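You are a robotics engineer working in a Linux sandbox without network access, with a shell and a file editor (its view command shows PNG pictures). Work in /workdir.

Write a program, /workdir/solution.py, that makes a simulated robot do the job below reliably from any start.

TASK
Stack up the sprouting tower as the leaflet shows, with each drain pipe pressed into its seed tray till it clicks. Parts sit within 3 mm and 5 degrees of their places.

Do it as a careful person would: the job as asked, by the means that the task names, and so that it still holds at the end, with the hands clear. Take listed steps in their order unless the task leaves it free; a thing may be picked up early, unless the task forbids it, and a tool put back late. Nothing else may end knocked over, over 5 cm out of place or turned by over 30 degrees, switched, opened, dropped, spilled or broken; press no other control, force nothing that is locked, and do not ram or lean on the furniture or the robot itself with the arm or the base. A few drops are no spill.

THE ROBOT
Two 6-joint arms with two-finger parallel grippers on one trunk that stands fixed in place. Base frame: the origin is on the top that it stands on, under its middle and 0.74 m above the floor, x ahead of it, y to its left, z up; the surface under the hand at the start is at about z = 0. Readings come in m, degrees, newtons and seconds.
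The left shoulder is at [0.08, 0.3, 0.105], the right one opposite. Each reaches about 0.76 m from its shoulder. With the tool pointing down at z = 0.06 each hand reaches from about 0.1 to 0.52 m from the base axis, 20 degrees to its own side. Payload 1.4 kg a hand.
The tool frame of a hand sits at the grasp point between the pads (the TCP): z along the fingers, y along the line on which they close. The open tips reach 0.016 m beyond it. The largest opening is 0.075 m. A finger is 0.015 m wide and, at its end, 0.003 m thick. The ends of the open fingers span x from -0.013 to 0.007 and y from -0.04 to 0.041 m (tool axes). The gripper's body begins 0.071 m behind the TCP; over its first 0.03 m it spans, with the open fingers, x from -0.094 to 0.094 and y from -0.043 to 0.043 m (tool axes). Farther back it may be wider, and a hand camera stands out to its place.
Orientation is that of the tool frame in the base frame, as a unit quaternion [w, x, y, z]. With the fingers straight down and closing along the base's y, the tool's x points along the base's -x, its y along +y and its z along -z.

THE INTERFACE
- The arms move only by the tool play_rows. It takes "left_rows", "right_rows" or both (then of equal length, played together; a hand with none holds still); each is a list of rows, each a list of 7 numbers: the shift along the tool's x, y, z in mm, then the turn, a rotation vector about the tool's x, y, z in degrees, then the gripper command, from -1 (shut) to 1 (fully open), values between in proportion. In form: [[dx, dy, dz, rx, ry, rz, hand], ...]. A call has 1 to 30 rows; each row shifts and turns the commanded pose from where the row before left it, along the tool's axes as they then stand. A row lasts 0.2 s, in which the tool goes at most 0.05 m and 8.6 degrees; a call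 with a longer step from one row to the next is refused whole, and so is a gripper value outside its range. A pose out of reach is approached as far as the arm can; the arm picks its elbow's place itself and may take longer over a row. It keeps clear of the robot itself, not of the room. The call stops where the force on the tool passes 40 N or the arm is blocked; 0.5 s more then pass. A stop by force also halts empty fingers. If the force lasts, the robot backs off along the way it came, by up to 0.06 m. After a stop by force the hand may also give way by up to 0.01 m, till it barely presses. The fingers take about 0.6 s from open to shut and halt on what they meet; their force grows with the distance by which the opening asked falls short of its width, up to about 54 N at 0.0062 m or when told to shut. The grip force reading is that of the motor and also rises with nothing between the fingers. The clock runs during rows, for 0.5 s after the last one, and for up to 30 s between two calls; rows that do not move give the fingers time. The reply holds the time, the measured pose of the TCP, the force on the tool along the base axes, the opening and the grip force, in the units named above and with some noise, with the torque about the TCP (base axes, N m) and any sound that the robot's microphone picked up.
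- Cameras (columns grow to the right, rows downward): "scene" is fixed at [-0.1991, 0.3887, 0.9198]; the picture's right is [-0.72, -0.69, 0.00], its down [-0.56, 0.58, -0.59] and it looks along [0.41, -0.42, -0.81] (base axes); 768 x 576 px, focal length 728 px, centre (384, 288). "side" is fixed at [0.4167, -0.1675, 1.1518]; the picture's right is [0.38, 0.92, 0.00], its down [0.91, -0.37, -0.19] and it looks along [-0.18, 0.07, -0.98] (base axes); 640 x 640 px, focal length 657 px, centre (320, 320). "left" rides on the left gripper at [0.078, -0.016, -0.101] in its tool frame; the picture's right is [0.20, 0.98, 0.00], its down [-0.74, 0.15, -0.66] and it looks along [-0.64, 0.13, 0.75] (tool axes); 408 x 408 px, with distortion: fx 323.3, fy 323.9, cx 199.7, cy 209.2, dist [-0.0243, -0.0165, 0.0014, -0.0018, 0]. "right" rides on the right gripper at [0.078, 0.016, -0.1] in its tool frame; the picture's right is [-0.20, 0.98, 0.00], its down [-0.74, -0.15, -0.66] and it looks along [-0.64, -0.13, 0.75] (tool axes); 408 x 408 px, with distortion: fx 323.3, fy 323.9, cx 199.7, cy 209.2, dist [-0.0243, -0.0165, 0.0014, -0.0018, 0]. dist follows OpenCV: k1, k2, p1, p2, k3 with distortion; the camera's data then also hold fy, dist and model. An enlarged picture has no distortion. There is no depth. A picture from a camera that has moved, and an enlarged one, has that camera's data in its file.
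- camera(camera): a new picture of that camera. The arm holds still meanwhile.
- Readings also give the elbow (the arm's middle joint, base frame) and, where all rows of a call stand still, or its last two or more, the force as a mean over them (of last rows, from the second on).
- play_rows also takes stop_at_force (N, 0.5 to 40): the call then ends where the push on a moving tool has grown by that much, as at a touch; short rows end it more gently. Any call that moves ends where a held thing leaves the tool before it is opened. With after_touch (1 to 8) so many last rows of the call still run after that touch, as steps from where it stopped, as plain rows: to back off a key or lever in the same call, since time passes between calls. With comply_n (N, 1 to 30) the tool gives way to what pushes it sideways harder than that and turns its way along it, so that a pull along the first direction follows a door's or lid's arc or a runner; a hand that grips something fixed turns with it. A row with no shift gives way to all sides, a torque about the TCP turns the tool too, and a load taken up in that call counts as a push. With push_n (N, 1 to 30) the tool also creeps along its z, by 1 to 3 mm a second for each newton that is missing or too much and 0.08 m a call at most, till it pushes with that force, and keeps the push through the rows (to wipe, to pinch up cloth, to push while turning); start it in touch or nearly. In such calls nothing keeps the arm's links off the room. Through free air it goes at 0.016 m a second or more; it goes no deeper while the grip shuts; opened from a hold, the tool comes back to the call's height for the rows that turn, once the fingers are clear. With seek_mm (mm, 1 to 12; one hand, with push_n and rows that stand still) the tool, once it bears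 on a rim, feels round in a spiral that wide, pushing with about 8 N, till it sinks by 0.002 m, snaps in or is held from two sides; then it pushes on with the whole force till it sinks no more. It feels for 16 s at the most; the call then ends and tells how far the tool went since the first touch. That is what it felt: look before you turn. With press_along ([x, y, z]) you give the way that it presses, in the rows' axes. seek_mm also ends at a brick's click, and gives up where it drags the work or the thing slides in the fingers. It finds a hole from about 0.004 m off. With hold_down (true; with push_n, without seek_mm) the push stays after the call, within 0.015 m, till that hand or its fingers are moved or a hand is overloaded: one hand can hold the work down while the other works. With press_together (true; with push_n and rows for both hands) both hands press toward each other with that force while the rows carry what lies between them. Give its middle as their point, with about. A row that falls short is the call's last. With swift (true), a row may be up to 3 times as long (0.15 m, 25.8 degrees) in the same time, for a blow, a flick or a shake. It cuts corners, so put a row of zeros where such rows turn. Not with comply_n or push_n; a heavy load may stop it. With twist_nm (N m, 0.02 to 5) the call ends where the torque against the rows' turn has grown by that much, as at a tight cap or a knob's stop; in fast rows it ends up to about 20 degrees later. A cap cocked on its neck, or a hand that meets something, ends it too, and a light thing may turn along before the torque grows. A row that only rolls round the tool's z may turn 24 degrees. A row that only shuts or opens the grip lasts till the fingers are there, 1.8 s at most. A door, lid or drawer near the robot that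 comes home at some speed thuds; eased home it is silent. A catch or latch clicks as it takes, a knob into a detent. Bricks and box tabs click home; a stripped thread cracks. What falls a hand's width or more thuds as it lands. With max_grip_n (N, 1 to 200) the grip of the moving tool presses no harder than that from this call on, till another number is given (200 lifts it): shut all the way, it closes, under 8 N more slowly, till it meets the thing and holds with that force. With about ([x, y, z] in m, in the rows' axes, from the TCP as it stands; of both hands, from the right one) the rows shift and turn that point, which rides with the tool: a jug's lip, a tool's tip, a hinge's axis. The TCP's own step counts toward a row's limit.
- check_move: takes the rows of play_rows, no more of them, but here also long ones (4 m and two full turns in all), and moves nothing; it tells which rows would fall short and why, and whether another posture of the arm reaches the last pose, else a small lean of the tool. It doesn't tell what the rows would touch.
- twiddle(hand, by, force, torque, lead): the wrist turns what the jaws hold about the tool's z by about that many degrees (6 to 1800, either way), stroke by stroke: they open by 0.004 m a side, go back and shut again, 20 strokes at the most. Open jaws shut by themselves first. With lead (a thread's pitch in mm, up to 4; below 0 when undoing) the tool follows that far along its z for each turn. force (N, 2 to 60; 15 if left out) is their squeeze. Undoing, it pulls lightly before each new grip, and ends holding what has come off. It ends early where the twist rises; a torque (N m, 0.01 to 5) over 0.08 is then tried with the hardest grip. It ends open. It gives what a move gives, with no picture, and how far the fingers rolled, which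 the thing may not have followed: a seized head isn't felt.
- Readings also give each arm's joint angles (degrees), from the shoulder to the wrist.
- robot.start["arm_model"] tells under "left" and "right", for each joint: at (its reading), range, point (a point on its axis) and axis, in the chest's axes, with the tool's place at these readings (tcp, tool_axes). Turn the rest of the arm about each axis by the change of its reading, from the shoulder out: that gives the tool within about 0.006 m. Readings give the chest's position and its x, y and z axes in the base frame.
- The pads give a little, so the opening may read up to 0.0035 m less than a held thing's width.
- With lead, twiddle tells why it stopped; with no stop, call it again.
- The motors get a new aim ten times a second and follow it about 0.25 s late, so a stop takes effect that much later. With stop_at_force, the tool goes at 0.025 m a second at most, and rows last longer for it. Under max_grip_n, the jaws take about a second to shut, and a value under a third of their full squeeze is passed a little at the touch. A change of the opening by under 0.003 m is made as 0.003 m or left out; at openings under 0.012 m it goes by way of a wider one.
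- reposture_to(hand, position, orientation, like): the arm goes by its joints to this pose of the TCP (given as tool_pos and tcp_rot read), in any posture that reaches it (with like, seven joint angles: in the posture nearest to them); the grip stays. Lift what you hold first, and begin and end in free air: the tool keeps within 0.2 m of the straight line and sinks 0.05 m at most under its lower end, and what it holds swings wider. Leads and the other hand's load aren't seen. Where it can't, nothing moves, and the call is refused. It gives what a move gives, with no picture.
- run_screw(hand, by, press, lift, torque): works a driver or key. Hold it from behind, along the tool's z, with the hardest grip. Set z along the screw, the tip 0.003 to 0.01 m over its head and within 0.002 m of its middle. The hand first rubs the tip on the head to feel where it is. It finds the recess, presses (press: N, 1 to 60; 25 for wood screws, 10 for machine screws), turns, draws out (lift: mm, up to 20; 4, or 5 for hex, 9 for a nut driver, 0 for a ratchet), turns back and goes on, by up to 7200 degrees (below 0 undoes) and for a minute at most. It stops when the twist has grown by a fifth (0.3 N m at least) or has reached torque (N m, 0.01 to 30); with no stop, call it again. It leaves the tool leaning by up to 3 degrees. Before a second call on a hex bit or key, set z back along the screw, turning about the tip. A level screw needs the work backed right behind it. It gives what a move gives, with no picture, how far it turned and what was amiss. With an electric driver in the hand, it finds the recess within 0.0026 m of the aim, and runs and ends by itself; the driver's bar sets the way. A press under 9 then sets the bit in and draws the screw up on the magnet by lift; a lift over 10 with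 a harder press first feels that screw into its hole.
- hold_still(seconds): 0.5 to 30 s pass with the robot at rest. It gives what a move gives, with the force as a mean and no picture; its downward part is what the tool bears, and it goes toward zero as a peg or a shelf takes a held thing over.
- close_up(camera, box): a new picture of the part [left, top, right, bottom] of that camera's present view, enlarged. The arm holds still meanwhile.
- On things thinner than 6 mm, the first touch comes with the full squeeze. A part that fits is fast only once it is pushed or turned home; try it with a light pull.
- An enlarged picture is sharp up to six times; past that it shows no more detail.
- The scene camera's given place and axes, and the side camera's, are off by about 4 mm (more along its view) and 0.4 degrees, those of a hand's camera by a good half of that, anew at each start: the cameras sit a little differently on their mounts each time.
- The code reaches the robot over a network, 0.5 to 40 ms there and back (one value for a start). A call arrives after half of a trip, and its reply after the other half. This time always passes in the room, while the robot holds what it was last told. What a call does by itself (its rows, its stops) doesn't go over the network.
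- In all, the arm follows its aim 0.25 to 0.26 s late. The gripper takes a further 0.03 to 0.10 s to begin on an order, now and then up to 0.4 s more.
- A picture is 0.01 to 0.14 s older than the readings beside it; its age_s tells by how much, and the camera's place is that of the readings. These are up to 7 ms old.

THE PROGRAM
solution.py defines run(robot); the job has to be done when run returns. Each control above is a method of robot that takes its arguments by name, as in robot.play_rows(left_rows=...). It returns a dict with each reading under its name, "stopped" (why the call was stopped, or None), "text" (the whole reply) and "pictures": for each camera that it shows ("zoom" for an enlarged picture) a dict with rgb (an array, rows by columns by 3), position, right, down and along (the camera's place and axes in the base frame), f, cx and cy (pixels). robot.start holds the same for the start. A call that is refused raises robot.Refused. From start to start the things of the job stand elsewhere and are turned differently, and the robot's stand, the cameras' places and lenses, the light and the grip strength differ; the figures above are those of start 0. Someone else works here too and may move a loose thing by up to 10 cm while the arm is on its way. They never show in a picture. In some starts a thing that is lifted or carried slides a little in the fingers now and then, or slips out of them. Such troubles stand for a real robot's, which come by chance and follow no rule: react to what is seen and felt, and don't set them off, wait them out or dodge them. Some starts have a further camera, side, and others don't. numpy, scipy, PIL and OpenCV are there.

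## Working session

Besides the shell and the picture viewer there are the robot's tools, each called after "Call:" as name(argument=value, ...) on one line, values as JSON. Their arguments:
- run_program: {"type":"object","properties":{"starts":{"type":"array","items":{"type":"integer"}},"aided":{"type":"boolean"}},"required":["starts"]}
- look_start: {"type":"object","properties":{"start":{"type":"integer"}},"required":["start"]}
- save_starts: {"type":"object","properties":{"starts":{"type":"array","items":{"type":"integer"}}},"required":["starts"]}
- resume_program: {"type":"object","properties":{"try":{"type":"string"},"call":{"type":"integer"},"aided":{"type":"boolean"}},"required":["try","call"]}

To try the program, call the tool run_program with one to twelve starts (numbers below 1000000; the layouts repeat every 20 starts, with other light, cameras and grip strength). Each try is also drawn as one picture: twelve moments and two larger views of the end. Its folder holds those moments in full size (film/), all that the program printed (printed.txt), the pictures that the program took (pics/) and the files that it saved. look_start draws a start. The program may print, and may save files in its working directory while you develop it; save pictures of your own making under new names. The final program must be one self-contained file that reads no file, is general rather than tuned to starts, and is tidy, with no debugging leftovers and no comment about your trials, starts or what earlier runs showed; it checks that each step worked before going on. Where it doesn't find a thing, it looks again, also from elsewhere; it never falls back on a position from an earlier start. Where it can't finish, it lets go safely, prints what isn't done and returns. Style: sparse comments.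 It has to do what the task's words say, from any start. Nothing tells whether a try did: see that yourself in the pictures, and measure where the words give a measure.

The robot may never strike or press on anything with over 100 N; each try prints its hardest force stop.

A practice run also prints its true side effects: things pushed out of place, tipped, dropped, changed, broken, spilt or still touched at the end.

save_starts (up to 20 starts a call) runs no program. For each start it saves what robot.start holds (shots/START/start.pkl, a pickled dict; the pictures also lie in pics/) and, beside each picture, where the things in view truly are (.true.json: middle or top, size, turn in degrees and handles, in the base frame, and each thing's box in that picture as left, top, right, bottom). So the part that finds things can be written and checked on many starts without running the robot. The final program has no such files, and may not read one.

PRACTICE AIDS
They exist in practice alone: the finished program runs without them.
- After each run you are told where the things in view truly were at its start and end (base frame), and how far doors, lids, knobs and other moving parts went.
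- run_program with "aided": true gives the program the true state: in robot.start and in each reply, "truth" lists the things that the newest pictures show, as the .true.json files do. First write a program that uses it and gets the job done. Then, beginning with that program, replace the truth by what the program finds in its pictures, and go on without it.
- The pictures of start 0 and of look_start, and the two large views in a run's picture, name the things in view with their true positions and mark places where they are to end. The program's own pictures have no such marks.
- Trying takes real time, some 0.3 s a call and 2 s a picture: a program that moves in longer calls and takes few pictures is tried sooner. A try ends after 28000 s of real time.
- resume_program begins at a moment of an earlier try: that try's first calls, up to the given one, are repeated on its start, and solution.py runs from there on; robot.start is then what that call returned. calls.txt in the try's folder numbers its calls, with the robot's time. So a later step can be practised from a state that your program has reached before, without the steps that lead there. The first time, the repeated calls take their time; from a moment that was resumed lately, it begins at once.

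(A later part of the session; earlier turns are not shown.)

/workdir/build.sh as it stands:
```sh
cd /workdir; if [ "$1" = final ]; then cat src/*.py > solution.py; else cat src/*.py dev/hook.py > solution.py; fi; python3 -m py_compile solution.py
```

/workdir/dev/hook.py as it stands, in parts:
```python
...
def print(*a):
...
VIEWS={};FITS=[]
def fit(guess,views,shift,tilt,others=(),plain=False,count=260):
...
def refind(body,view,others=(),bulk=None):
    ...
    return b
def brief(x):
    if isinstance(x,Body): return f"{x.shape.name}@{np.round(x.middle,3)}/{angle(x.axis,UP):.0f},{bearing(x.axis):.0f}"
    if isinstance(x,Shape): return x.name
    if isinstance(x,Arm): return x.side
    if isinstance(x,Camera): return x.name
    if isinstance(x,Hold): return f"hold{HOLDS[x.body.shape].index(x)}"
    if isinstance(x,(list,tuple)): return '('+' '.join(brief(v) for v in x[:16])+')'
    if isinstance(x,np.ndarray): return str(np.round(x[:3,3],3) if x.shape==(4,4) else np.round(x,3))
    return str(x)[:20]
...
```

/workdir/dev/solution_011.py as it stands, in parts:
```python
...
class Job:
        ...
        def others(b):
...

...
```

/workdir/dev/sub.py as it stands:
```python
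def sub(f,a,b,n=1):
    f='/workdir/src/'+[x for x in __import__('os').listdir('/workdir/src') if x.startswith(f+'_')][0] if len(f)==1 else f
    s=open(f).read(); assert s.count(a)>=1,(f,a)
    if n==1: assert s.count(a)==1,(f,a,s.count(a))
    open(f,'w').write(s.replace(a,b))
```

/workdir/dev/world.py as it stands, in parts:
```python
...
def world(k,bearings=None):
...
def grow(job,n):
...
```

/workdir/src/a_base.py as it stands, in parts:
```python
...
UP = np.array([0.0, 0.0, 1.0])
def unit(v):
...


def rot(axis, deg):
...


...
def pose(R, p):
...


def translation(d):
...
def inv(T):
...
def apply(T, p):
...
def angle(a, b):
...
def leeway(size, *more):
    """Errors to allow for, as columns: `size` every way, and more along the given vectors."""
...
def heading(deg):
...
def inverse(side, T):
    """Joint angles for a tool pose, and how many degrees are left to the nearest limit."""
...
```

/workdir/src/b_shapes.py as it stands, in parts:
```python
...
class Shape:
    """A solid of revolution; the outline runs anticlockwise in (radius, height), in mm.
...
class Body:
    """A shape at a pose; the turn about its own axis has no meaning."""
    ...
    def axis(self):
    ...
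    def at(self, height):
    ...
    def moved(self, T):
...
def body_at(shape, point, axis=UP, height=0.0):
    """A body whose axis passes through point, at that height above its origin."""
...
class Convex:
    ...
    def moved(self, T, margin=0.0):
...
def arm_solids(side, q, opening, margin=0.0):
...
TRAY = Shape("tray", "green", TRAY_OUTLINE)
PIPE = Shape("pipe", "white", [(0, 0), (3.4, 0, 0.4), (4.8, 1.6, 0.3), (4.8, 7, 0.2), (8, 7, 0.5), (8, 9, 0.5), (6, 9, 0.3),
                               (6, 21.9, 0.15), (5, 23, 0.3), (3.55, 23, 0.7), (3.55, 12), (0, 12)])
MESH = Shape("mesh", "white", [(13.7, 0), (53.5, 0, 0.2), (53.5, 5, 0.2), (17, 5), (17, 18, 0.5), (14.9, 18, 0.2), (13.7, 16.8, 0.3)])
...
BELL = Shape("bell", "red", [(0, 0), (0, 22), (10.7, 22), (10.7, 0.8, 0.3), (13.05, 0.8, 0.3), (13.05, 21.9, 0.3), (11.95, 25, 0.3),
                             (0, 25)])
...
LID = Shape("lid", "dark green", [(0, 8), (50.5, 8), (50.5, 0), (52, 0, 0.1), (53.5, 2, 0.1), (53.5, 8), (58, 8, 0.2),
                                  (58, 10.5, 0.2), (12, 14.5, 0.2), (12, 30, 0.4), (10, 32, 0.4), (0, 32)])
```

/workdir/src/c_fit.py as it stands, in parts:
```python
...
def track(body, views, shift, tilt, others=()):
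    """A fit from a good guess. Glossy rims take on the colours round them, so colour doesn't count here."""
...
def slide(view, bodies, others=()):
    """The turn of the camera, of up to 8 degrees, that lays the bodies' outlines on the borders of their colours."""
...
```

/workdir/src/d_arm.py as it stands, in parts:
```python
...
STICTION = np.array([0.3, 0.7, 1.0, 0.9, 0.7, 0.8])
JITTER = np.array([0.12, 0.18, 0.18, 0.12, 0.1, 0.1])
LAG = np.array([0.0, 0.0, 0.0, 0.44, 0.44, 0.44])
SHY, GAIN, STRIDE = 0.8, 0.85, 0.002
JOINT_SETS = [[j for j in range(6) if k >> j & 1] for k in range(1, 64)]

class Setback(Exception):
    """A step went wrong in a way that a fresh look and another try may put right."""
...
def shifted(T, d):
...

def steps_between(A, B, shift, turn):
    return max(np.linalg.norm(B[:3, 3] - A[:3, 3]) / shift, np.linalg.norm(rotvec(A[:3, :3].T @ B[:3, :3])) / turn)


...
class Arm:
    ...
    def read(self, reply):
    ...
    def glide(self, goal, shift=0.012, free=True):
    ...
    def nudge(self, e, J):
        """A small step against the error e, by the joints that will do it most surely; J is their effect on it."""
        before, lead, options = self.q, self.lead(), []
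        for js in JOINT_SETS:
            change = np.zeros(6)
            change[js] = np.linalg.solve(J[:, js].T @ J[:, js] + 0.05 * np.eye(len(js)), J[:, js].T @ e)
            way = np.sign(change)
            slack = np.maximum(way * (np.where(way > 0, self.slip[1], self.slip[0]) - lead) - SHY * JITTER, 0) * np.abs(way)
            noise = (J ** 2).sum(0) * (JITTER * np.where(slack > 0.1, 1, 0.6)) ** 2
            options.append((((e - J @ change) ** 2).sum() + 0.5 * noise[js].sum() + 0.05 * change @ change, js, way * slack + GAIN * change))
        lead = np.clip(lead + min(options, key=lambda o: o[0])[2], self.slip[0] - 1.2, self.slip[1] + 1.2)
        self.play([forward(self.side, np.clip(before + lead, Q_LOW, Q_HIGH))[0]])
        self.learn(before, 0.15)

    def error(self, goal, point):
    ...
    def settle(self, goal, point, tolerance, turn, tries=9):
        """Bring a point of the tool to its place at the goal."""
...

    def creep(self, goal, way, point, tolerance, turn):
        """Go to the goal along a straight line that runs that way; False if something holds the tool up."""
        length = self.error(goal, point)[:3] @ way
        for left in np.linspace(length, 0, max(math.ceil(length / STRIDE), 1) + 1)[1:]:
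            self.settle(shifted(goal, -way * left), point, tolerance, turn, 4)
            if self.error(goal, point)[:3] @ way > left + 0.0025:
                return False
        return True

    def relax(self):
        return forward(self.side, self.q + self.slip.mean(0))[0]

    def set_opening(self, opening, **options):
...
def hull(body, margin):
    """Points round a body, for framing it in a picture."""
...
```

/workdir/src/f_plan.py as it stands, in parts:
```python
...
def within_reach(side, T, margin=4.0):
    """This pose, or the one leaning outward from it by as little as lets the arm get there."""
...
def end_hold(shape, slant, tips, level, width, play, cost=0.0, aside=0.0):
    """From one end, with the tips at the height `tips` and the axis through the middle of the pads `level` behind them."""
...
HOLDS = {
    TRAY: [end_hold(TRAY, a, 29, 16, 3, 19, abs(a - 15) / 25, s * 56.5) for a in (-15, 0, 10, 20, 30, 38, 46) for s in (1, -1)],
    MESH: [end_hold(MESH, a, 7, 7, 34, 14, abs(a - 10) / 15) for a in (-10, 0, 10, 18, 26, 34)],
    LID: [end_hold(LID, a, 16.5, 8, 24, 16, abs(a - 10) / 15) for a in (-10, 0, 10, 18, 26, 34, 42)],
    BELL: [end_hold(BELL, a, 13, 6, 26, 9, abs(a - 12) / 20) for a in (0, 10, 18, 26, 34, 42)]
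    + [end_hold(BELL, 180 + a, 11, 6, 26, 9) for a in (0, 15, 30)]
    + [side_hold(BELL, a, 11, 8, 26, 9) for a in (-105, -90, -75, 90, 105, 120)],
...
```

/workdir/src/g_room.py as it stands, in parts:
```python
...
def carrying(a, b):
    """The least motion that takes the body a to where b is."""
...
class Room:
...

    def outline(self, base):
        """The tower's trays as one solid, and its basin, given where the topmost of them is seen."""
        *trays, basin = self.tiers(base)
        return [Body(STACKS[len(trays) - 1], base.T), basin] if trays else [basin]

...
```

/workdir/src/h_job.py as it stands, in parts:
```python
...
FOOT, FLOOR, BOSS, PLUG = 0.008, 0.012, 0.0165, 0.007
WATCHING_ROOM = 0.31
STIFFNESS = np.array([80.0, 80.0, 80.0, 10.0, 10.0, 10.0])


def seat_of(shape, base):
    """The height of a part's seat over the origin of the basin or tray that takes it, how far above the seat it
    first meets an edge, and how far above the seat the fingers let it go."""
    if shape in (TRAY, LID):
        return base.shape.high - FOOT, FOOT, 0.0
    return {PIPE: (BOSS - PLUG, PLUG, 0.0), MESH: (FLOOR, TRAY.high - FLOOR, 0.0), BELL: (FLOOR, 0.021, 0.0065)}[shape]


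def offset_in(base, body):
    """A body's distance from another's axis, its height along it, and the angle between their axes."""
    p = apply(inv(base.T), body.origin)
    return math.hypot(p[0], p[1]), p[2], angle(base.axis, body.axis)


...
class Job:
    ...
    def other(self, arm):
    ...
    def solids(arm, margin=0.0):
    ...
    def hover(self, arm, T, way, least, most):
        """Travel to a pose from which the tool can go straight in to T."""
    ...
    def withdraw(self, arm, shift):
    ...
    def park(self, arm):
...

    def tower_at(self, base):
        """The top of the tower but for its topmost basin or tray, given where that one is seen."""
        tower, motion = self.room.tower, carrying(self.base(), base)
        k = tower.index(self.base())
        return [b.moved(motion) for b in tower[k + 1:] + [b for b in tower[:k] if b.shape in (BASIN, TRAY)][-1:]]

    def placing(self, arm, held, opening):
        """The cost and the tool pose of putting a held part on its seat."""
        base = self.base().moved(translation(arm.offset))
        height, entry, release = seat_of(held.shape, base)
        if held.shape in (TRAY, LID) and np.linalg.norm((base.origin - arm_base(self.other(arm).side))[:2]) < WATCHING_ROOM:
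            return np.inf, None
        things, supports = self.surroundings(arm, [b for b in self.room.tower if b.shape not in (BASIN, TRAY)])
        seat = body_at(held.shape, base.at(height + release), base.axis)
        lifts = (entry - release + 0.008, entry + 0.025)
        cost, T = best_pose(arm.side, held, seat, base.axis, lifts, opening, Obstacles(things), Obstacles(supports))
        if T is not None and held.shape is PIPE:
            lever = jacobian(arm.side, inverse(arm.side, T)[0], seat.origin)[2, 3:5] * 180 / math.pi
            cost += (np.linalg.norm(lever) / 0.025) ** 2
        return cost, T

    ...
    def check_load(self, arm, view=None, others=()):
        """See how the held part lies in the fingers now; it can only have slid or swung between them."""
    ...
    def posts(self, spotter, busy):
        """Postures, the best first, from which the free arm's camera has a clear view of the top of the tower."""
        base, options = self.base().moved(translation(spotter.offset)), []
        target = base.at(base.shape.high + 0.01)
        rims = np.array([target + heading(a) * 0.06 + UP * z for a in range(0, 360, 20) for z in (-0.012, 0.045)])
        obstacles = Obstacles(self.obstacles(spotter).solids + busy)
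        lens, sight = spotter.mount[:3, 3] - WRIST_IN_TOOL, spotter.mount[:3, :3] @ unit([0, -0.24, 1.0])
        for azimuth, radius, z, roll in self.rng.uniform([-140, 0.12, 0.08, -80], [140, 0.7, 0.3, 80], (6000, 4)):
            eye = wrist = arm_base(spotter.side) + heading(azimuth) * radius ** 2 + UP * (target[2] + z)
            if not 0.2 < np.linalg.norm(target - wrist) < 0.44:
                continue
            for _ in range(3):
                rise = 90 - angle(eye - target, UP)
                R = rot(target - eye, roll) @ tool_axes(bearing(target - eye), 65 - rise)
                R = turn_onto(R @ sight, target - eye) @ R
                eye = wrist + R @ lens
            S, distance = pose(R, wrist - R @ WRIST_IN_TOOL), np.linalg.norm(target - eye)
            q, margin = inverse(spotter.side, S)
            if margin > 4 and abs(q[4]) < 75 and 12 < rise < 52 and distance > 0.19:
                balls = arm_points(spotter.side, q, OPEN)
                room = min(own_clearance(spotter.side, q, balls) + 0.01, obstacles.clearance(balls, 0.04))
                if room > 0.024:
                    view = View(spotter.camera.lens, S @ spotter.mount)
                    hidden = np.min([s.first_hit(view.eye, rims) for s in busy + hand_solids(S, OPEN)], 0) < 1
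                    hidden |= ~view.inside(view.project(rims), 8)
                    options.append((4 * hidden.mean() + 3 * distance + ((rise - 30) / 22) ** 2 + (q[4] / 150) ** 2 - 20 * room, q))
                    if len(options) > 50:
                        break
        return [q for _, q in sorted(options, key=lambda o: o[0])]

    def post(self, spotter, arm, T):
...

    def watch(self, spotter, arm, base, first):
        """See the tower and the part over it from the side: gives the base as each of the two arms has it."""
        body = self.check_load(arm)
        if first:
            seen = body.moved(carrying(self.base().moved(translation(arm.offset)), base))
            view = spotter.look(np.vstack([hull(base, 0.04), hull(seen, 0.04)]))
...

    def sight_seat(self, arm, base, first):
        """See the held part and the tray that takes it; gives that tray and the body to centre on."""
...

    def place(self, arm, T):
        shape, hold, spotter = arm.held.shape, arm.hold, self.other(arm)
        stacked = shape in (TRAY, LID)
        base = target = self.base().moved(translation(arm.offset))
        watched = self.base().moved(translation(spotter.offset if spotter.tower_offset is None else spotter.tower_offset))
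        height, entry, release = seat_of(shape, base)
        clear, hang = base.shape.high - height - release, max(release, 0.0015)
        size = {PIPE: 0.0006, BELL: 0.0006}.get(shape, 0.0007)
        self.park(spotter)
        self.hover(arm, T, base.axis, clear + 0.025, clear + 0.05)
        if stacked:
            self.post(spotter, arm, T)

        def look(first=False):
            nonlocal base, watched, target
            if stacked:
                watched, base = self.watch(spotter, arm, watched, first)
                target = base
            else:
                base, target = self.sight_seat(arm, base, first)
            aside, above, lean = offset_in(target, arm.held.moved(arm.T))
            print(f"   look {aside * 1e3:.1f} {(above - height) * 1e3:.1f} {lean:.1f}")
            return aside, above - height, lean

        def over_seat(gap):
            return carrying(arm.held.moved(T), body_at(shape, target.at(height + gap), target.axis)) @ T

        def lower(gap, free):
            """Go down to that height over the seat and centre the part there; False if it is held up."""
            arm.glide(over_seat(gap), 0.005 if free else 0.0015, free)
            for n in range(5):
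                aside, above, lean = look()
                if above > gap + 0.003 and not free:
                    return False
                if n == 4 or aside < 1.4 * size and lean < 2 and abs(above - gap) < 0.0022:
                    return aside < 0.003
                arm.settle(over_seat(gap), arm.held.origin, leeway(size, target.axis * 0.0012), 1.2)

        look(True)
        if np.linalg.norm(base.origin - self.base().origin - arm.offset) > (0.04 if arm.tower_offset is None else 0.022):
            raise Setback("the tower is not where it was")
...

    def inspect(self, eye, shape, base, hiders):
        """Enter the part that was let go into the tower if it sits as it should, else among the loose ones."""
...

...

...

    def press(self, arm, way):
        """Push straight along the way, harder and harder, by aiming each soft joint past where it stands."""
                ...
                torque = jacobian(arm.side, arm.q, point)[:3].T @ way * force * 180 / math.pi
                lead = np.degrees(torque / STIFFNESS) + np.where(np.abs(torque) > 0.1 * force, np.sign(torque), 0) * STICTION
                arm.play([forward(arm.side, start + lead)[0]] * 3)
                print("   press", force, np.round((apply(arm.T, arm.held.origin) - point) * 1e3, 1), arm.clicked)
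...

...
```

```bash
cd /workdir && cat > /tmp/e1.py <<'E'
import sys,re;sys.path.insert(0,'dev')
from sub import sub
def cut(f,a,b,new):
    import os
    f='/workdir/src/'+[x for x in os.listdir('/workdir/src') if x.startswith(f+'_')][0]
    s=open(f).read();i=s.index(a);j=s.index(b,i);open(f,'w').write(s[:i]+new+s[j:])
sub('b','''PIPE = Shape("pipe", "white", [(0, 0), (3.4, 0, 0.4), (4.8, 1.6, 0.3), (4.8, 7, 0.2), (8, 7, 0.5), (8, 9, 0.5), (6, 9, 0.3),
                               (6, 21.9, 0.15), (5, 23, 0.3), (3.55, 23, 0.7), (3.55, 12), (0, 12)])''',
'''PIPE = Shape("pipe", "white", [(0, 0), (3.4, 0, 0.4), (4.82, 1.6, 0.3), (4.82, 7, 0.2), (8.03, 7, 0.5), (8.03, 9, 0.5),
                               (6.03, 9, 0.3), (6.03, 22, 0.15), (5, 23.1, 0.3), (3.55, 23.1, 0.7), (3.55, 12), (0, 12)])''')
sub('d','SHY, GAIN, STRIDE = 0.8, 0.85, 0.002\n','')
sub('d','SHY * JITTER','1.3 * JITTER')
sub('d','GAIN * change','0.75 * change')
sub('d','''def steps_between''','''def swung(side, T, point, shift):
    """The pose T, shifted, and tipped about a point of the tool by as much as leaves the elbow as it was."""
    q, goal = inverse(side, T)[0], shifted(T, shift)
    pivot, most = apply(goal, point), 300 * np.linalg.norm(shift)

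    def tipped(deg):
        R = rot(heading(q[0] + 90), deg)
        return pose(R, pivot - R @ pivot) @ goal

    a, b = (inverse(side, tipped(deg))[0][2] - q[2] for deg in (0, 1))
    return tipped(np.clip(a / (a - b or 1), -most, most))


def steps_between''')
cut('d','    def creep(','    def relax','''    def creep(self, place, way, point, tolerance, turn):
        """Take a point of the tool to a place, along a line that runs that way; False if something holds it up.

        The elbow stays still, for it would set off with a jerk.
        """
        start, shift = self.T, place - apply(self.T, point)
        for left in np.linspace(shift @ way, 0, max(math.ceil(shift @ way / 0.0023), 1) + 1)[1:]:
            goal = swung(self.side, start, point, shift - way * left)
            self.settle(goal, point, tolerance, turn, 4 if left else 6)
            if self.error(goal, point)[:3] @ way > 0.0025:
                return False
        return True

''')
sub('f','end_hold(BELL, a, 13, 6, 26, 9','end_hold(BELL, a, 13, 5, 26, 9')
sub('f','end_hold(BELL, 180 + a, 11, 6, 26, 9','end_hold(BELL, 180 + a, 10.5, 5, 26, 9')
sub('g','''    def outline(self, base):''','''    def contents(self, base):
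        """What lies in the topmost tray, given where that is seen."""
        return [b.moved(carrying(self.base(), base)) for b in self.tower[self.tower.index(self.base()) + 1:]]

    def outline(self, base):''')
cut('h','    def tower_at(','    def placing','''    def tower_at(self, base):
        """The top of the tower but for its topmost basin or tray, given where that one is seen."""
        return self.room.contents(base) + self.room.tiers(base)[1:2]

''')
cut('h','def seat_of','def offset_in','''def seat_of(shape, base):
    """The height of a part's seat over the origin of the basin or tray that takes it, how far above the seat it
    first meets an edge, and how far above the seat the fingers let it go."""
    if shape in (TRAY, LID):
        return base.shape.high - FOOT, FOOT, 0.0015
    return {PIPE: (BOSS - PLUG, PLUG, 0.0015), MESH: (FLOOR, TRAY.high - FLOOR, 0.003), BELL: (FLOOR, 0.021, 0.0065)}[shape]


''')
sub('h','''        seat = body_at(held.shape, base.at(height + release), base.axis)
        lifts = (entry - release + 0.008, entry + 0.025)''','''        seat = body_at(held.shape, base.at(height + release - 0.001), base.axis)
        lifts = (entry - release + 0.006, entry + 0.025)''')
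sub('h','''for a in range(0, 360, 20) for z in (-0.012, 0.045)])''','''for a in range(0, 360, 20) for z in (0.05 - target[2], -0.012, 0.045)])''')
sub('h','unit([0, -0.24, 1.0])','unit([0, 1.2 * target[2] - 0.31, 1.0])')
cut('h','    def watch(','    def sight_seat','''    def watch(self, spotter, arm, seen, base):
        """A picture from the side of the part over the tower, which shows how the two arms' readings differ."""
        body = arm.held.moved(arm.T)
        hiders = [s.moved(carrying(body, seen)) for s in arm_solids(arm.side, arm.q, arm.opening, 0.002)]
        view = spotter.look(np.vstack([hull(base, 0.004), hull(seen, 0.008)]), hiders)
        seen = track(fit(seen, [view], 0.003, 2, [base]), [view], 0.001, 1, [base])
        if seen.score < 0.45:
            raise Setback(f"the {seen.shape.name} can't be seen over the tower")
        self.between_arms = carrying(body, seen)
        return seen, view

    def find_tower(self, spotter, arm, base):
        """See the tower from the side: gives its top tier, and that tier moved a little toward the basin's axis."""
        room = self.room
        seen = self.check_load(arm).moved(carrying(self.base().moved(translation(arm.offset)), base))
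        view = spotter.look(np.vstack([hull(base, 0.04), hull(seen, 0.04)]))
        turn = slide(view, room.outline(base) + [seen])
        outline = room.outline(base.moved(turn))
        seen = refind(seen.moved(turn), view, outline[:1])
        base = refind(base.moved(turn), view, lambda b: [seen] + self.tower_at(b), outline[0].shape)
        seen, view = self.watch(spotter, arm, seen, base)
        views, ray = [view], base.middle - view.eye
        if base.shape is TRAY:
            views.append(spotter.look(np.vstack([hull(b, 0.004) for b in room.tiers(base)[1:]]), view.hiders))
        tiers, support = max((fit_stack(room.tiers(base.moved(translation(ray * s))), views, lambda b: [seen] + room.contents(b))
                              for s in (0, -0.02, 0.02)), key=lambda r: r[1])
        if support < 30:
            raise Setback("the tower is not where it was")
        base = tiers[0]
        flat = np.eye(3) - np.outer(base.axis, base.axis)
        glare = unit(flat @ ray) * RIM_GLARE * (base.shape is TRAY)
        inward = 0.7 * (flat @ (tiers[-1].middle - base.middle) - glare)
        print("   stack", round(support), np.round(inward / 0.7 * 1e3, 1))
        return base, base.moved(translation(glare + unit(inward) * min(np.linalg.norm(inward), 0.0008)))

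''')
sub('h','WATCHING_ROOM = 0.31\n','WATCHING_ROOM = 0.31\nRIM_GLARE = 0.0007  # a tray in the tower looks this much nearer than it is\n')
cut('h','    def place(','    def inspect','''    def place(self, arm, T):
        shape, hold, spotter = arm.held.shape, arm.hold, self.other(arm)
        stacked = shape in (TRAY, LID)
        base = target = self.base().moved(translation(arm.offset))
        height, entry, release = seat_of(shape, base)
        level = release + 0.4 * max(entry - 0.01, 0)
        top = entry + 0.003 + 3.7 * shape.radius * (entry + 0.005 - level)
        clear, size = base.shape.high - height - release, 0.0006 if shape.small else 0.0007
        self.park(spotter)
        self.hover(arm, T, base.axis, clear + 0.025, clear + 0.05)
        if stacked:
            self.post(spotter, arm, T)
            offset = spotter.offset if spotter.tower_offset is None else spotter.tower_offset
            watched, mark = self.find_tower(spotter, arm, self.base().moved(translation(offset)))
            base = target = mark.moved(inv(self.between_arms))
        else:
            base, target = self.sight_seat(arm, base, True)
        if np.linalg.norm(base.origin - self.base().origin - arm.offset) > (0.04 if arm.tower_offset is None else 0.022):
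            raise Setback("the tower is not where it was")
        arm.offset = arm.tower_offset = base.origin - self.base().origin
        arm.exit = base.axis * (clear + 0.035 + 0.015 * stacked)
        tolerance = leeway(size, base.axis * 0.0012)

        def look():
            nonlocal base, target
            if stacked:
                seen, view = self.watch(spotter, arm, self.check_load(arm).moved(self.between_arms), watched)
                if track(watched, [view], 0.001, 0.3, [seen] + self.tower_at(watched)).score < 0.25:
                    raise Setback("the tower is not where it was")
                base = target = mark.moved(inv(self.between_arms))
            else:
                base, target = self.sight_seat(arm, base, False)
            aside, above, lean = offset_in(target, arm.held.moved(arm.T))
            print(f"   look {aside * 1e3:.1f} {(above - height) * 1e3:.1f} {lean:.1f}")
            return aside, above - height

        def over_seat(gap):
            upright = carrying(arm.held.moved(T), body_at(shape, target.at(height + level), target.axis)) @ T
            return swung(arm.side, upright, arm.held.origin, target.axis * (gap - level))

        def centre():
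            arm.glide(over_seat(top), 0.004)
            for n in range(6):
                aside, above = look()
                askew = np.linalg.norm(arm.error(over_seat(top), arm.held.origin)[3:])
                if n == 5 or aside < 1.4 * size and abs(above - top) < 0.002 and askew < 1.7:
                    return aside < 0.002
                arm.settle(over_seat(top), arm.held.origin, tolerance, 1.0)

        def lower(gap):
            for n in range(3):
                if not arm.creep(target.at(height + gap), -target.axis, arm.held.origin, tolerance, 1.0):
                    return False
                aside, above = look()
                if above > gap + 0.003 or n == 2 or aside < 1.4 * size:
                    return above <= gap + 0.003 and aside < 0.003

        arm.glide(within_reach(arm.side, over_seat(top + 0.009), 1.0), 0.008)
        look()
        arm.clicked, stages = False, np.linspace(top, release, 2 + int((top - release) / 0.015))[1:]
        for _ in range(3):
            centred, home = centre(), base
            if centred and all(lower(gap) for gap in stages):
                break
        else:
            raise Setback(f"the {shape.name} did not go down to its seat")
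        if shape is PIPE and not self.press(arm, -base.axis) and look()[1] > 0.0007:
            raise Setback("the pipe did not click home")
        if shape.small:
            middle = home if shape is PIPE else base
            arm.creep(middle.at(offset_in(middle, arm.held.moved(arm.T))[1]), -base.axis, arm.held.origin, tolerance, 1.0)
        arm.hold = arm.held = None
        arm.set_opening(hold.opening)
        self.withdraw(arm, arm.exit)
        if stacked:
            self.inspect(spotter, shape, watched, self.solids(arm, 0.008))
        else:
            self.inspect(arm, shape, base, [])

''')
sub('h','''                lead = np.degrees(torque / STIFFNESS) + np.where(np.abs(torque) > 0.1 * force, np.sign(torque), 0) * STICTION
''','''                lead = np.degrees(torque / STIFFNESS) + arm.slip.mean(0) + STICTION * [0, 1, 0, 0, 0, 0]
''')
E
python3 /tmp/e1.py && cat >> dev/sub.py <<'E'
def cut(f,a,b,new):
    import os
    f='/workdir/src/'+[x for x in os.listdir('/workdir/src') if x.startswith(f+'_')][0]
    s=open(f).read();i=s.index(a);j=s.index(b,i) if b else len(s);open(f,'w').write(s[:i]+new+s[j:])
E
python3 - <<'E'
s=open('/workdir/dev/hook.py').read()
s=s.replace("def brief(x):","""_fit_stack=fit_stack
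def fit_stack(bodies,views,others):
    B,sup=_fit_stack(bodies,views,others)
    for v in views: VIEWS[v.n]=(v.T,v.hiders)
    for b in B:
        b=Body(b.shape,b.T);b.score=sup/200
        FITS.append(dict(n=[v.n for v in views],caller='stack',guess=bodies[0],others=others(B[0])+[x for x in B if x.T is not b.T],out=b))
    return B,sup
def brief(x):""")
open('/workdir/dev/hook.py','w').write(s)
E
sh build.sh && cat > /tmp/t.py <<'E'
exec(open('/workdir/dev/world.py').read())
for k in (0,4,6):
    job=world(k)
    for n in (1,3):
        grow(job,n)
        for shape in (TRAY,PIPE,MESH,BELL):
            arm=job.right
            (c,T),h=min(((job.placing(arm,h.body,h.opening),h) for h in HOLDS[shape] if h.final),key=lambda o:o[0][0]+o[1].cost)
            q=inverse(arm.side,T)[0];G=swung(arm.side,T,h.body.origin,UP*0.02)
            print(k,n,shape.name,round(c,1),q.round(0),(inverse(arm.side,G)[0]-q).round(2),angle(G[:3,2],T[:3,2]).__round__(1))
E
python3 /tmp/t.py
```

```text
0 1 tray 0.4 [ 52. -13. 116.  57.  -1.  -2.] [-0.   -4.93 -0.01  0.29  0.    0.  ] 4.6
0 1 pipe 0.5 [ 40.  -3. 117.  54.   0.   0.] [ 0.   -4.8  -0.    0.83  0.    0.  ] 4.0
0 1 mesh 0.5 [ 40.  -2. 116.  55.   0.   0.] [-0.   -4.78  0.    0.76  0.    0.  ] 4.0
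0 1 bell 0.5 [ 40.  -2. 115.  57.   0.   0.] [-0.   -4.77 -0.    0.69  0.    0.  ] 4.1
0 3 tray 0.6 [ 53. -19. 104.  65.  -1.  -2.] [-0.   -4.43 -0.03 -1.01  0.    0.  ] 5.5
0 3 pipe 1.1 [ 40.  -3. 100.  73.   0.   0.] [ 0.   -4.7  -0.   -0.57 -0.    0.  ] 5.3
0 3 mesh 0.9 [ 40. -10. 106.  66.   0.   0.] [-0.   -4.62  0.   -0.65  0.    0.  ] 5.3
0 3 bell 0.8 [ 40.  -9. 103.  68.   0.   0.] [ 0.   -4.6  -0.01 -0.68 -0.   -0.  ] 5.3
4 1 tray 0.4 [ 23.  -4. 108.  56.  -1.  -3.] [-0.   -4.06 -0.04  0.27  0.    0.  ] 3.8
4 1 pipe 0.5 [ 33.   8. 107.  55.  -1.  -3.] [-0.   -3.99 -0.02  0.71  0.    0.  ] 3.3
4 1 mesh 0.5 [ 33.   8. 106.  56.  -1.  -3.] [-0.   -3.98 -0.02  0.66 -0.   -0.  ] 3.3
4 1 bell 0.5 [ 33.   8. 104.  58.  -1.  -3.] [ 0.   -3.97 -0.03  0.6  -0.   -0.  ] 3.4
4 3 tray 0.5 [44. -9. 97. 62. -2. -4.] [-0.   -3.7  -0.09 -0.8   0.    0.  ] 4.6
4 3 pipe 1.1 [33.  7. 89. 73. -1. -3.] [-0.   -3.88 -0.08 -0.4   0.    0.  ] 4.4
4 3 mesh 0.9 [33.  0. 97. 65. -1. -3.] [ 0.   -3.84 -0.06 -0.49  0.    0.  ] 4.4
4 3 bell 0.7 [33.  1. 94. 67. -1. -3.] [ 0.   -3.82 -0.07 -0.51  0.    0.  ] 4.4
6 1 tray 0.4 [ 47.  -7. 111.  56.   1.   3.] [ 0.   -4.33 -0.03  0.28  0.    0.  ] 4.1
6 1 pipe 0.5 [ 36.   4. 111.  54.   1.   3.] [-0.   -4.24 -0.01  0.75  0.    0.  ] 3.5
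6 1 mesh 0.5 [ 36.   5. 110.  55.   1.   3.] [-0.   -4.23 -0.01  0.69  0.    0.  ] 3.5
6 1 bell 0.5 [ 37.   5. 108.  58.   1.   3.] [ 0.   -4.22 -0.02  0.63  0.    0.  ] 3.6
6 3 tray 0.5 [ 24. -12.  99.  63.   3.   5.] [-0.   -3.94 -0.07 -0.87  0.    0.  ] 4.9
6 3 pipe 1.1 [36.  4. 93. 73.  1.  3.] [ 0.   -4.14 -0.05 -0.46 -0.   -0.  ] 4.6
6 3 mesh 0.9 [ 36.  -3. 100.  65.   1.   4.] [ 0.   -4.08 -0.03 -0.54  0.    0.  ] 4.7
6 3 bell 0.7 [36. -3. 98. 67.  1.  4.] [ 0.   -4.06 -0.05 -0.57  0.    0.  ] 4.7
```

Call:
run_program(starts=[20,21,24,26,28,29], aided=true)

```text
start 20: the program ran to its end; ended at 1203 s after 1153 calls; force stops 0; side effects: none; picture: runs/017_start20/film.png
truly, at the start (base frame, m): sprouter basin middle [0.261, -0.133, 0.023], turned -29.0 degrees; seed tray middle [0.245, 0.259, 0.031], turned 52.0 degrees; seed mesh middle [0.387, -0.303, 0.017], turned -90.0 degrees; siphon bell middle [0.191, 0.123, 0.022], turned -147.0 degrees; seed tray middle [0.452, 0.25, 0.029], turned 93.0 degrees; seed mesh middle [0.382, -0.492, 0.017], turned -115.0 degrees; siphon bell middle [0.214, 0.073, 0.022], turned -138.0 degrees; seed tray middle [0.387, 0.043, 0.032], turned -90.0 degrees; seed mesh middle [0.172, -0.484, 0.016], turned -130.0 degrees; siphon bell middle [0.434, 0.133, 0.022], turned 91.0 degrees; sprouter lid middle [0.243, -0.303, 0.024], turned -90.0 degrees; drain pipe middle [0.21, 0.029, 0.015], turned -40.0 degrees; drain pipe middle [0.356, 0.153, 0.015], turned -44.0 degrees; drain pipe middle [0.306, 0.014, 0.015], turned -38.0 degrees; sprouting tower mesh board middle [0.315, -0.375, 0.004], turned -90.0 degrees; sprouting tower tray board middle [0.315, 0.115, 0.009], turned -90.0 degrees
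truly, at the end (base frame, m): sprouter basin middle [0.261, -0.133, 0.023], turned -29.0 degrees; seed tray middle [0.259, -0.134, 0.102], turned 11.0 degrees; seed mesh middle [0.259, -0.133, 0.059], turned -49.0 degrees; siphon bell middle [0.259, -0.134, 0.104], turned -179.0 degrees; seed tray middle [0.259, -0.134, 0.142], turned 35.0 degrees; seed mesh middle [0.258, -0.135, 0.139], turned -45.0 degrees; siphon bell middle [0.259, -0.133, 0.064], turned -168.0 degrees; seed tray middle [0.26, -0.133, 0.062], turned -89.0 degrees; seed mesh middle [0.258, -0.133, 0.099], turned -21.0 degrees; siphon bell middle [0.259, -0.134, 0.144], turned 50.0 degrees; sprouter lid middle [0.259, -0.135, 0.174], turned -20.0 degrees; drain pipe middle [0.26, -0.133, 0.059], turned 95.0 degrees; drain pipe middle [0.259, -0.134, 0.099], turned -9.0 degrees; drain pipe middle [0.259, -0.134, 0.139], turned 155.0 degrees; label feeder middle [0.276, 0.54, 0.038], turned -90.0 degrees; pepper relish jar middle [0.047, 0.535, 0.022], turned -99.0 degrees
cpu 78

start 21: the program ran to its end; ended at 1147 s after 1157 calls; force stops 0; side effects: none; picture: runs/017_start21/film.png
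truly, at the start (base frame, m): sprouter basin middle [0.286, -0.124, 0.023], turned -90.0 degrees; seed tray middle [0.248, 0.21, 0.031], turned -18.0 degrees; seed mesh middle [0.411, -0.3, 0.017], turned -90.0 degrees; siphon bell middle [0.281, 0.089, 0.022], turned -176.0 degrees; seed tray middle [0.496, 0.255, 0.029], turned -10.0 degrees; seed mesh middle [0.39, -0.453, 0.017], turned -174.0 degrees; siphon bell middle [0.202, 0.085, 0.013], turned 79.0 degrees; seed tray middle [0.437, 0.043, 0.032], turned -90.0 degrees; seed mesh middle [0.224, -0.516, 0.016], turned 57.0 degrees; siphon bell middle [0.272, -0.009, 0.022], turned 148.0 degrees; sprouter lid middle [0.223, -0.294, 0.024], turned -54.0 degrees; drain pipe middle [0.35, 0.031, 0.015], turned 156.0 degrees; drain pipe middle [0.287, 0.052, 0.015], turned 149.0 degrees; drain pipe middle [0.32, -0.001, 0.022], turned -90.0 degrees; sprouting tower mesh board middle [0.339, -0.372, 0.004], turned -90.0 degrees; sprouting tower tray board middle [0.365, 0.115, 0.009], turned -90.0 degrees
truly, at the end (base frame, m): sprouter basin middle [0.286, -0.124, 0.023], turned -90.0 degrees; seed tray middle [0.285, -0.123, 0.062], turned -59.0 degrees; seed mesh middle [0.284, -0.123, 0.059], turned -49.0 degrees; siphon bell middle [0.285, -0.125, 0.104], turned 164.0 degrees; seed tray middle [0.285, -0.126, 0.142], turned -110.0 degrees; seed mesh middle [0.284, -0.125, 0.099], turned -114.0 degrees; siphon bell middle [0.285, -0.125, 0.144], turned 50.0 degrees; seed tray middle [0.284, -0.125, 0.102], turned -70.0 degrees; seed mesh middle [0.285, -0.125, 0.139], turned 157.0 degrees; siphon bell middle [0.285, -0.123, 0.064], turned 126.0 degrees; sprouter lid middle [0.285, -0.125, 0.174],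 turned 16.0 degrees; drain pipe middle [0.285, -0.126, 0.139], turned 139.0 degrees; drain pipe middle [0.284, -0.125, 0.099], turned 69.0 degrees; drain pipe middle [0.285, -0.123, 0.059], turned -150.0 degrees; pepper relish jar middle [0.097, 0.535, 0.022], turned -99.0 degrees; berry jam jar middle [0.179, 0.535, 0.022], turned -81.0 degrees
[86] the fingers did not get round the tray; trying again
[762] the tray does not sit right; trying again
[851] the pipe can't be seen in the other hand; trying again
[1143] the lid does not sit right; trying again
[1145] no way to get at a lid; trying again
[1147] no way to get at a lid; trying again
[1149] no way to get at a lid; trying again
[1151] no way to get at a lid; trying again
[1153] no way to get at a lid; trying again
[1153] Not done: the lid
cpu 79

start 24: the program ran to its end; ended at 1130 s after 1157 calls; force stops 0; side effects: none; picture: runs/017_start24/film.png
truly, at the start (base frame, m): sprouter basin middle [0.318, -0.132, 0.023], turned -29.0 degrees; seed tray middle [0.306, 0.222, 0.032], turned -174.0 degrees; seed mesh middle [0.397, -0.296, 0.017], turned -88.0 degrees; siphon bell middle [0.26, 0.087, 0.022], turned -90.0 degrees; seed tray middle [0.49, 0.214, 0.03], turned -62.0 degrees; seed mesh middle [0.423, -0.475, 0.017], turned -58.0 degrees; siphon bell middle [0.26, 0.043, 0.022], turned -90.0 degrees; seed tray middle [0.437, 0.043, 0.032], turned -90.0 degrees; seed mesh middle [0.248, -0.514, 0.016], turned 83.0 degrees; siphon bell middle [0.26, -0.001, 0.022], turned -90.0 degrees; sprouter lid middle [0.236, -0.324, 0.024], turned -162.0 degrees; drain pipe middle [0.222, 0.051, 0.01], turned 151.0 degrees; drain pipe middle [0.335, 0.133, 0.015], turned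 131.0 degrees; drain pipe middle [0.32, -0.001, 0.022], turned -90.0 degrees; sprouting tower mesh board middle [0.327, -0.37, 0.004], turned -88.0 degrees; sprouting tower tray board middle [0.365, 0.115, 0.009], turned -90.0 degrees
truly, at the end (base frame, m): sprouter basin middle [0.318, -0.132, 0.023], turned -29.0 degrees; seed tray middle [0.317, -0.134, 0.102], turned 154.0 degrees; seed mesh middle [0.317, -0.131, 0.059], turned -59.0 degrees; siphon bell middle [0.317, -0.134, 0.144], turned -132.0 degrees; seed tray middle [0.317, -0.134, 0.142], turned -157.0 degrees; seed mesh middle [0.316, -0.133, 0.139], turned -5.0 degrees; siphon bell middle [0.317, -0.134, 0.104], turned -118.0 degrees; seed tray middle [0.317, -0.133, 0.062], turned -120.0 degrees; seed mesh middle [0.317, -0.134, 0.099], turned 163.0 degrees; siphon bell middle [0.317, -0.132, 0.064], turned -114.0 degrees; sprouter lid middle [0.317, -0.135, 0.174], turned -162.0 degrees; drain pipe middle [0.317, -0.134, 0.139], turned 145.0 degrees; drain pipe middle [0.317, -0.134, 0.099], turned 64.0 degrees; drain pipe middle [0.317, -0.133, 0.059], turned -130.0 degrees; sprouting tower mesh board middle [0.327, -0.37, 0.004], turned -88.0 degrees
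[418] the tray did not go down to its seat; trying again
[673] no free path for the left arm; trying again
[815] the fingers did not get round the pipe; trying again
cpu 80

start 26: the program crashed; ended at 754 s after 720 calls; force stops 0; side effects: none; picture: runs/017_start26/film.png
truly, at the start (base frame, m): sprouter basin middle [0.295, -0.127, 0.023], turned -82.0 degrees; seed tray middle [0.299, 0.228, 0.032], turned -111.0 degrees; seed mesh middle [0.437, -0.303, 0.017], turned -90.0 degrees; siphon bell middle [0.239, 0.092, 0.022], turned -157.0 degrees; seed tray middle [0.496, 0.225, 0.029], turned 162.0 degrees; seed mesh middle [0.477, -0.459, 0.017], turned 145.0 degrees; siphon bell middle [0.26, 0.043, 0.022], turned -90.0 degrees; seed tray middle [0.437, 0.043, 0.032], turned -90.0 degrees; seed mesh middle [0.278, -0.513, 0.017], turned -47.0 degrees; siphon bell middle [0.26, -0.001, 0.022], turned -90.0 degrees; sprouter lid middle [0.283, -0.344, 0.024], turned -106.0 degrees; drain pipe middle [0.32, 0.087, 0.022], turned -90.0 degrees; drain pipe middle [0.32, 0.043, 0.022], turned -90.0 degrees; drain pipe middle [0.351, -0.009, 0.015], turned -32.0 degrees; sprouting tower mesh board middle [0.365, -0.375, 0.004], turned -90.0 degrees; sprouting tower tray board middle [0.365, 0.115, 0.009], turned -90.0 degrees
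truly, at the end (base frame, m): sprouter basin middle [0.294, -0.127, 0.023], turned -82.0 degrees; seed tray middle [0.292, -0.127, 0.102], turned -140.0 degrees; seed mesh middle [0.292, -0.127, 0.059], turned -50.0 degrees; siphon bell middle [0.239, 0.092, 0.022], turned -157.0 degrees; seed tray middle [0.293, -0.127, 0.142], turned 109.0 degrees; seed mesh middle [0.477, -0.459, 0.017], turned 145.0 degrees; siphon bell middle [0.291, -0.126, 0.104], turned -113.0 degrees; seed tray middle [0.293, -0.127, 0.062], turned -109.0 degrees; seed mesh middle [0.291, -0.126, 0.099], turned 32.0 degrees; siphon bell middle [0.293, -0.127, 0.064], turned -107.0 degrees; sprouter lid middle [0.283, -0.344, 0.024], turned -106.0 degrees; drain pipe middle [0.292, -0.127, 0.099], turned -121.0 degrees; drain pipe middle [0.293, -0.127, 0.059], turned -127.0 degrees; drain pipe middle [0.508, -0.55, 0.008], turned 121.0 degrees; sprouting tower mesh board middle [0.365, -0.375, 0.004], turned -90.0 degrees; berry jam jar middle [0.179, 0.535, 0.022], turned -81.0 degrees
[646] the pipe has gone from its place; trying again
[656] the pipe lies otherwise than thought; trying again
[664] the pipe lies otherwise than thought; trying again
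[699] the pipe can't be seen in the other hand; trying again
[707] the pipe can't be seen in the other hand; trying again
[715] the pipe can't be seen in the other hand; trying again
[715] Not done: the pipe
cpu 68
Traceback (most recent call last):
  File "solution.py", line 2130, in run
    try: _run(REC)
         ~~~~^^^^^
  File "solution.py", line 1997, in run
    job.park(arm)
    ~~~~~~~~^^^^^
  File "solution.py", line 1430, in park
    self.travel(arm, self.rest[arm])
    ~~~~~~~~~~~^^^^^^^^^^^^^^^^^^^^^
  File "solution.py", line 2096, in g
    t=time.process_time(); ev('>',name,*[brief(x) for x in a[:args]]); r=f(s,*a,**k)
                                                                         ~^^^^^^^^^^
  File "solution.py", line 1406, in travel
    arm.sweep(corners)
    ~~~~~~~~~^^^^^^^^^
  File "solution.py", line 747, in sweep
    self.follow(path, 2)
    ~~~~~~~~~~~^^^^^^^^^
  File "solution.py", line 740, in follow
    self.play(aims + aims[-1:] * rest)
    ~~~~~~~~~^^^^^^^^^^^^^^^^^^^^^^^^^
  File "solution.py", line 726, in play
    raise Setback(f"the {self.side} arm stopped: {reason}")
<run_path>.Setback: the right arm stopped: stopped in row 10 (right hand): the held thing left the tool; the commanded pose is now the measured one

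start 28: the program ran to its end; ended at 773 s after 757 calls; force stops 0; side effects: none; picture: runs/017_start28/film.png
truly, at the start (base frame, m): sprouter basin middle [0.344, -0.181, 0.023], turned -120.0 degrees; seed tray middle [0.263, 0.17, 0.031], turned -56.0 degrees; seed mesh middle [0.405, -0.387, 0.017], turned 64.0 degrees; siphon bell middle [0.392, 0.108, 0.022], turned 85.0 degrees; seed tray middle [0.508, 0.136, 0.031], turned -93.0 degrees; seed mesh middle [0.446, -0.547, 0.017], turned 143.0 degrees; siphon bell middle [0.26, -0.007, 0.022], turned -90.0 degrees; seed tray middle [0.437, -0.007, 0.032], turned -90.0 degrees; seed mesh middle [0.221, -0.56, 0.016], turned 18.0 degrees; siphon bell middle [0.233, -0.051, 0.022], turned -120.0 degrees; sprouter lid middle [0.238, -0.386, 0.024], turned -40.0 degrees; drain pipe middle [0.296, -0.032, 0.015], turned -172.0 degrees; drain pipe middle [0.209, -0.036, 0.007], turned -21.0 degrees; drain pipe middle [0.338, -0.033, 0.015], turned 179.0 degrees; sprouting tower mesh board middle [0.356, -0.436, 0.004], turned -90.0 degrees; label feeder middle [0.326, 0.49, 0.038], turned -90.0 degrees
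truly, at the end (base frame, m): sprouter basin middle [0.344, -0.181, 0.023], turned -121.0 degrees; seed tray middle [0.342, -0.18, 0.102], turned -117.0 degrees; seed mesh middle [0.405, -0.387, 0.017], turned 64.0 degrees; siphon bell middle [0.397, 0.113, 0.022], turned 85.0 degrees; seed tray middle [0.514, 0.139, 0.031], turned -94.0 degrees; seed mesh middle [0.446, -0.547, 0.017], turned 143.0 degrees; siphon bell middle [0.294, -0.025, 0.021], turned -46.0 degrees; seed tray middle [0.342, -0.181, 0.062], turned -112.0 degrees; seed mesh middle [0.342, -0.182, 0.059], turned 109.0 degrees; siphon bell middle [0.342, -0.181, 0.064], turned -148.0 degrees; sprouter lid middle [0.238, -0.386, 0.024], turned -40.0 degrees; drain pipe middle [0.342, -0.181, 0.059], turned 9.0 degrees; drain pipe middle [0.209, -0.036, 0.007], turned -21.0 degrees; drain pipe middle [0.341, -0.028, 0.016], turned -177.0 degrees; melon jam jar middle [0.097, 0.565, 0.022], turned -81.0 degrees; plum jam jar middle [0.179, 0.565, 0.022], turned -90.0 degrees
[171] the tray did not go down to its seat; trying again
[260] the pipe can't be seen in the other hand; trying again
[268] the pipe can't be seen in the other hand; trying again
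[276] the pipe can't be seen in the other hand; trying again
[284] the pipe can't be seen in the other hand; trying again
[641] the fingers did not get round the pipe; trying again
[664] the pipe is not where it was; trying again
[686] the pipe is not where it was; trying again
[708] the pipe is not where it was; trying again
[730] the pipe is not where it was; trying again
[754] the pipe is not where it was; trying again
[754] Not done: the pipe
cpu 58

start 29: the program ran to its end; ended at 902 s after 962 calls; force stops 0; side effects: none; picture: runs/017_start29/film.png
truly, at the start (base frame, m): sprouter basin middle [0.328, -0.061, 0.023], turned -80.0 degrees; seed tray middle [0.224, 0.268, 0.029], turned -122.0 degrees; seed mesh middle [0.427, -0.239, 0.017], turned -89.0 degrees; siphon bell middle [0.26, 0.137, 0.022], turned -90.0 degrees; seed tray middle [0.444, 0.276, 0.032], turned -106.0 degrees; seed mesh middle [0.41, -0.433, 0.017], turned 7.0 degrees; siphon bell middle [0.233, 0.092, 0.022], turned -68.0 degrees; seed tray middle [0.437, 0.093, 0.032], turned -90.0 degrees; seed mesh middle [0.229, -0.43, 0.017], turned -122.0 degrees; siphon bell middle [0.267, 0.043, 0.022], turned 158.0 degrees; sprouter lid middle [0.283, -0.241, 0.024], turned -89.0 degrees; drain pipe middle [0.352, 0.11, 0.015], turned -111.0 degrees; drain pipe middle [0.32, 0.093, 0.022], turned -90.0 degrees; drain pipe middle [0.32, 0.049, 0.022], turned -90.0 degrees; sprouting tower mesh board middle [0.356, -0.312, 0.004], turned -89.0 degrees; sprouting tower tray board middle [0.365, 0.165, 0.009], turned -90.0 degrees
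truly, at the end (base frame, m): sprouter basin middle [0.327, -0.061, 0.023], turned -79.0 degrees; seed tray middle [0.325, -0.061, 0.142], turned -172.0 degrees; seed mesh middle [0.325, -0.061, 0.099], turned -60.0 degrees; siphon bell middle [0.26, 0.137, 0.022], turned -90.0 degrees; seed tray middle [0.327, -0.06, 0.062], turned -167.0 degrees; seed mesh middle [0.41, -0.433, 0.017], turned 7.0 degrees; siphon bell middle [0.325, -0.061, 0.104], turned -89.0 degrees; seed tray middle [0.326, -0.061, 0.102], turned -110.0 degrees; seed mesh middle [0.326, -0.06, 0.059], turned -42.0 degrees; siphon bell middle [0.327, -0.06, 0.064], turned 138.0 degrees; sprouter lid middle [0.283, -0.241, 0.024], turned -89.0 degrees; drain pipe middle [0.326, -0.061, 0.099], turned 122.0 degrees; drain pipe middle [0.327, -0.06, 0.059], turned -90.0 degrees; drain pipe middle [0.32, 0.049, 0.022], turned -90.0 degrees; sprouting tower mesh board middle [0.356, -0.312, 0.004], turned -89.0 degrees
[204] the tray did not go down to its seat; trying again
[580] the pipe has gone from its place; trying again
[918] no way to get at a pipe; trying again
[926] no way to get at a pipe; trying again
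[934] no way to get at a pipe; trying again
[942] no way to get at a pipe; trying again
[950] no way to get at a pipe; trying again
[958] no way to get at a pipe; trying again
[958] Not done: the pipe
cpu 100
```

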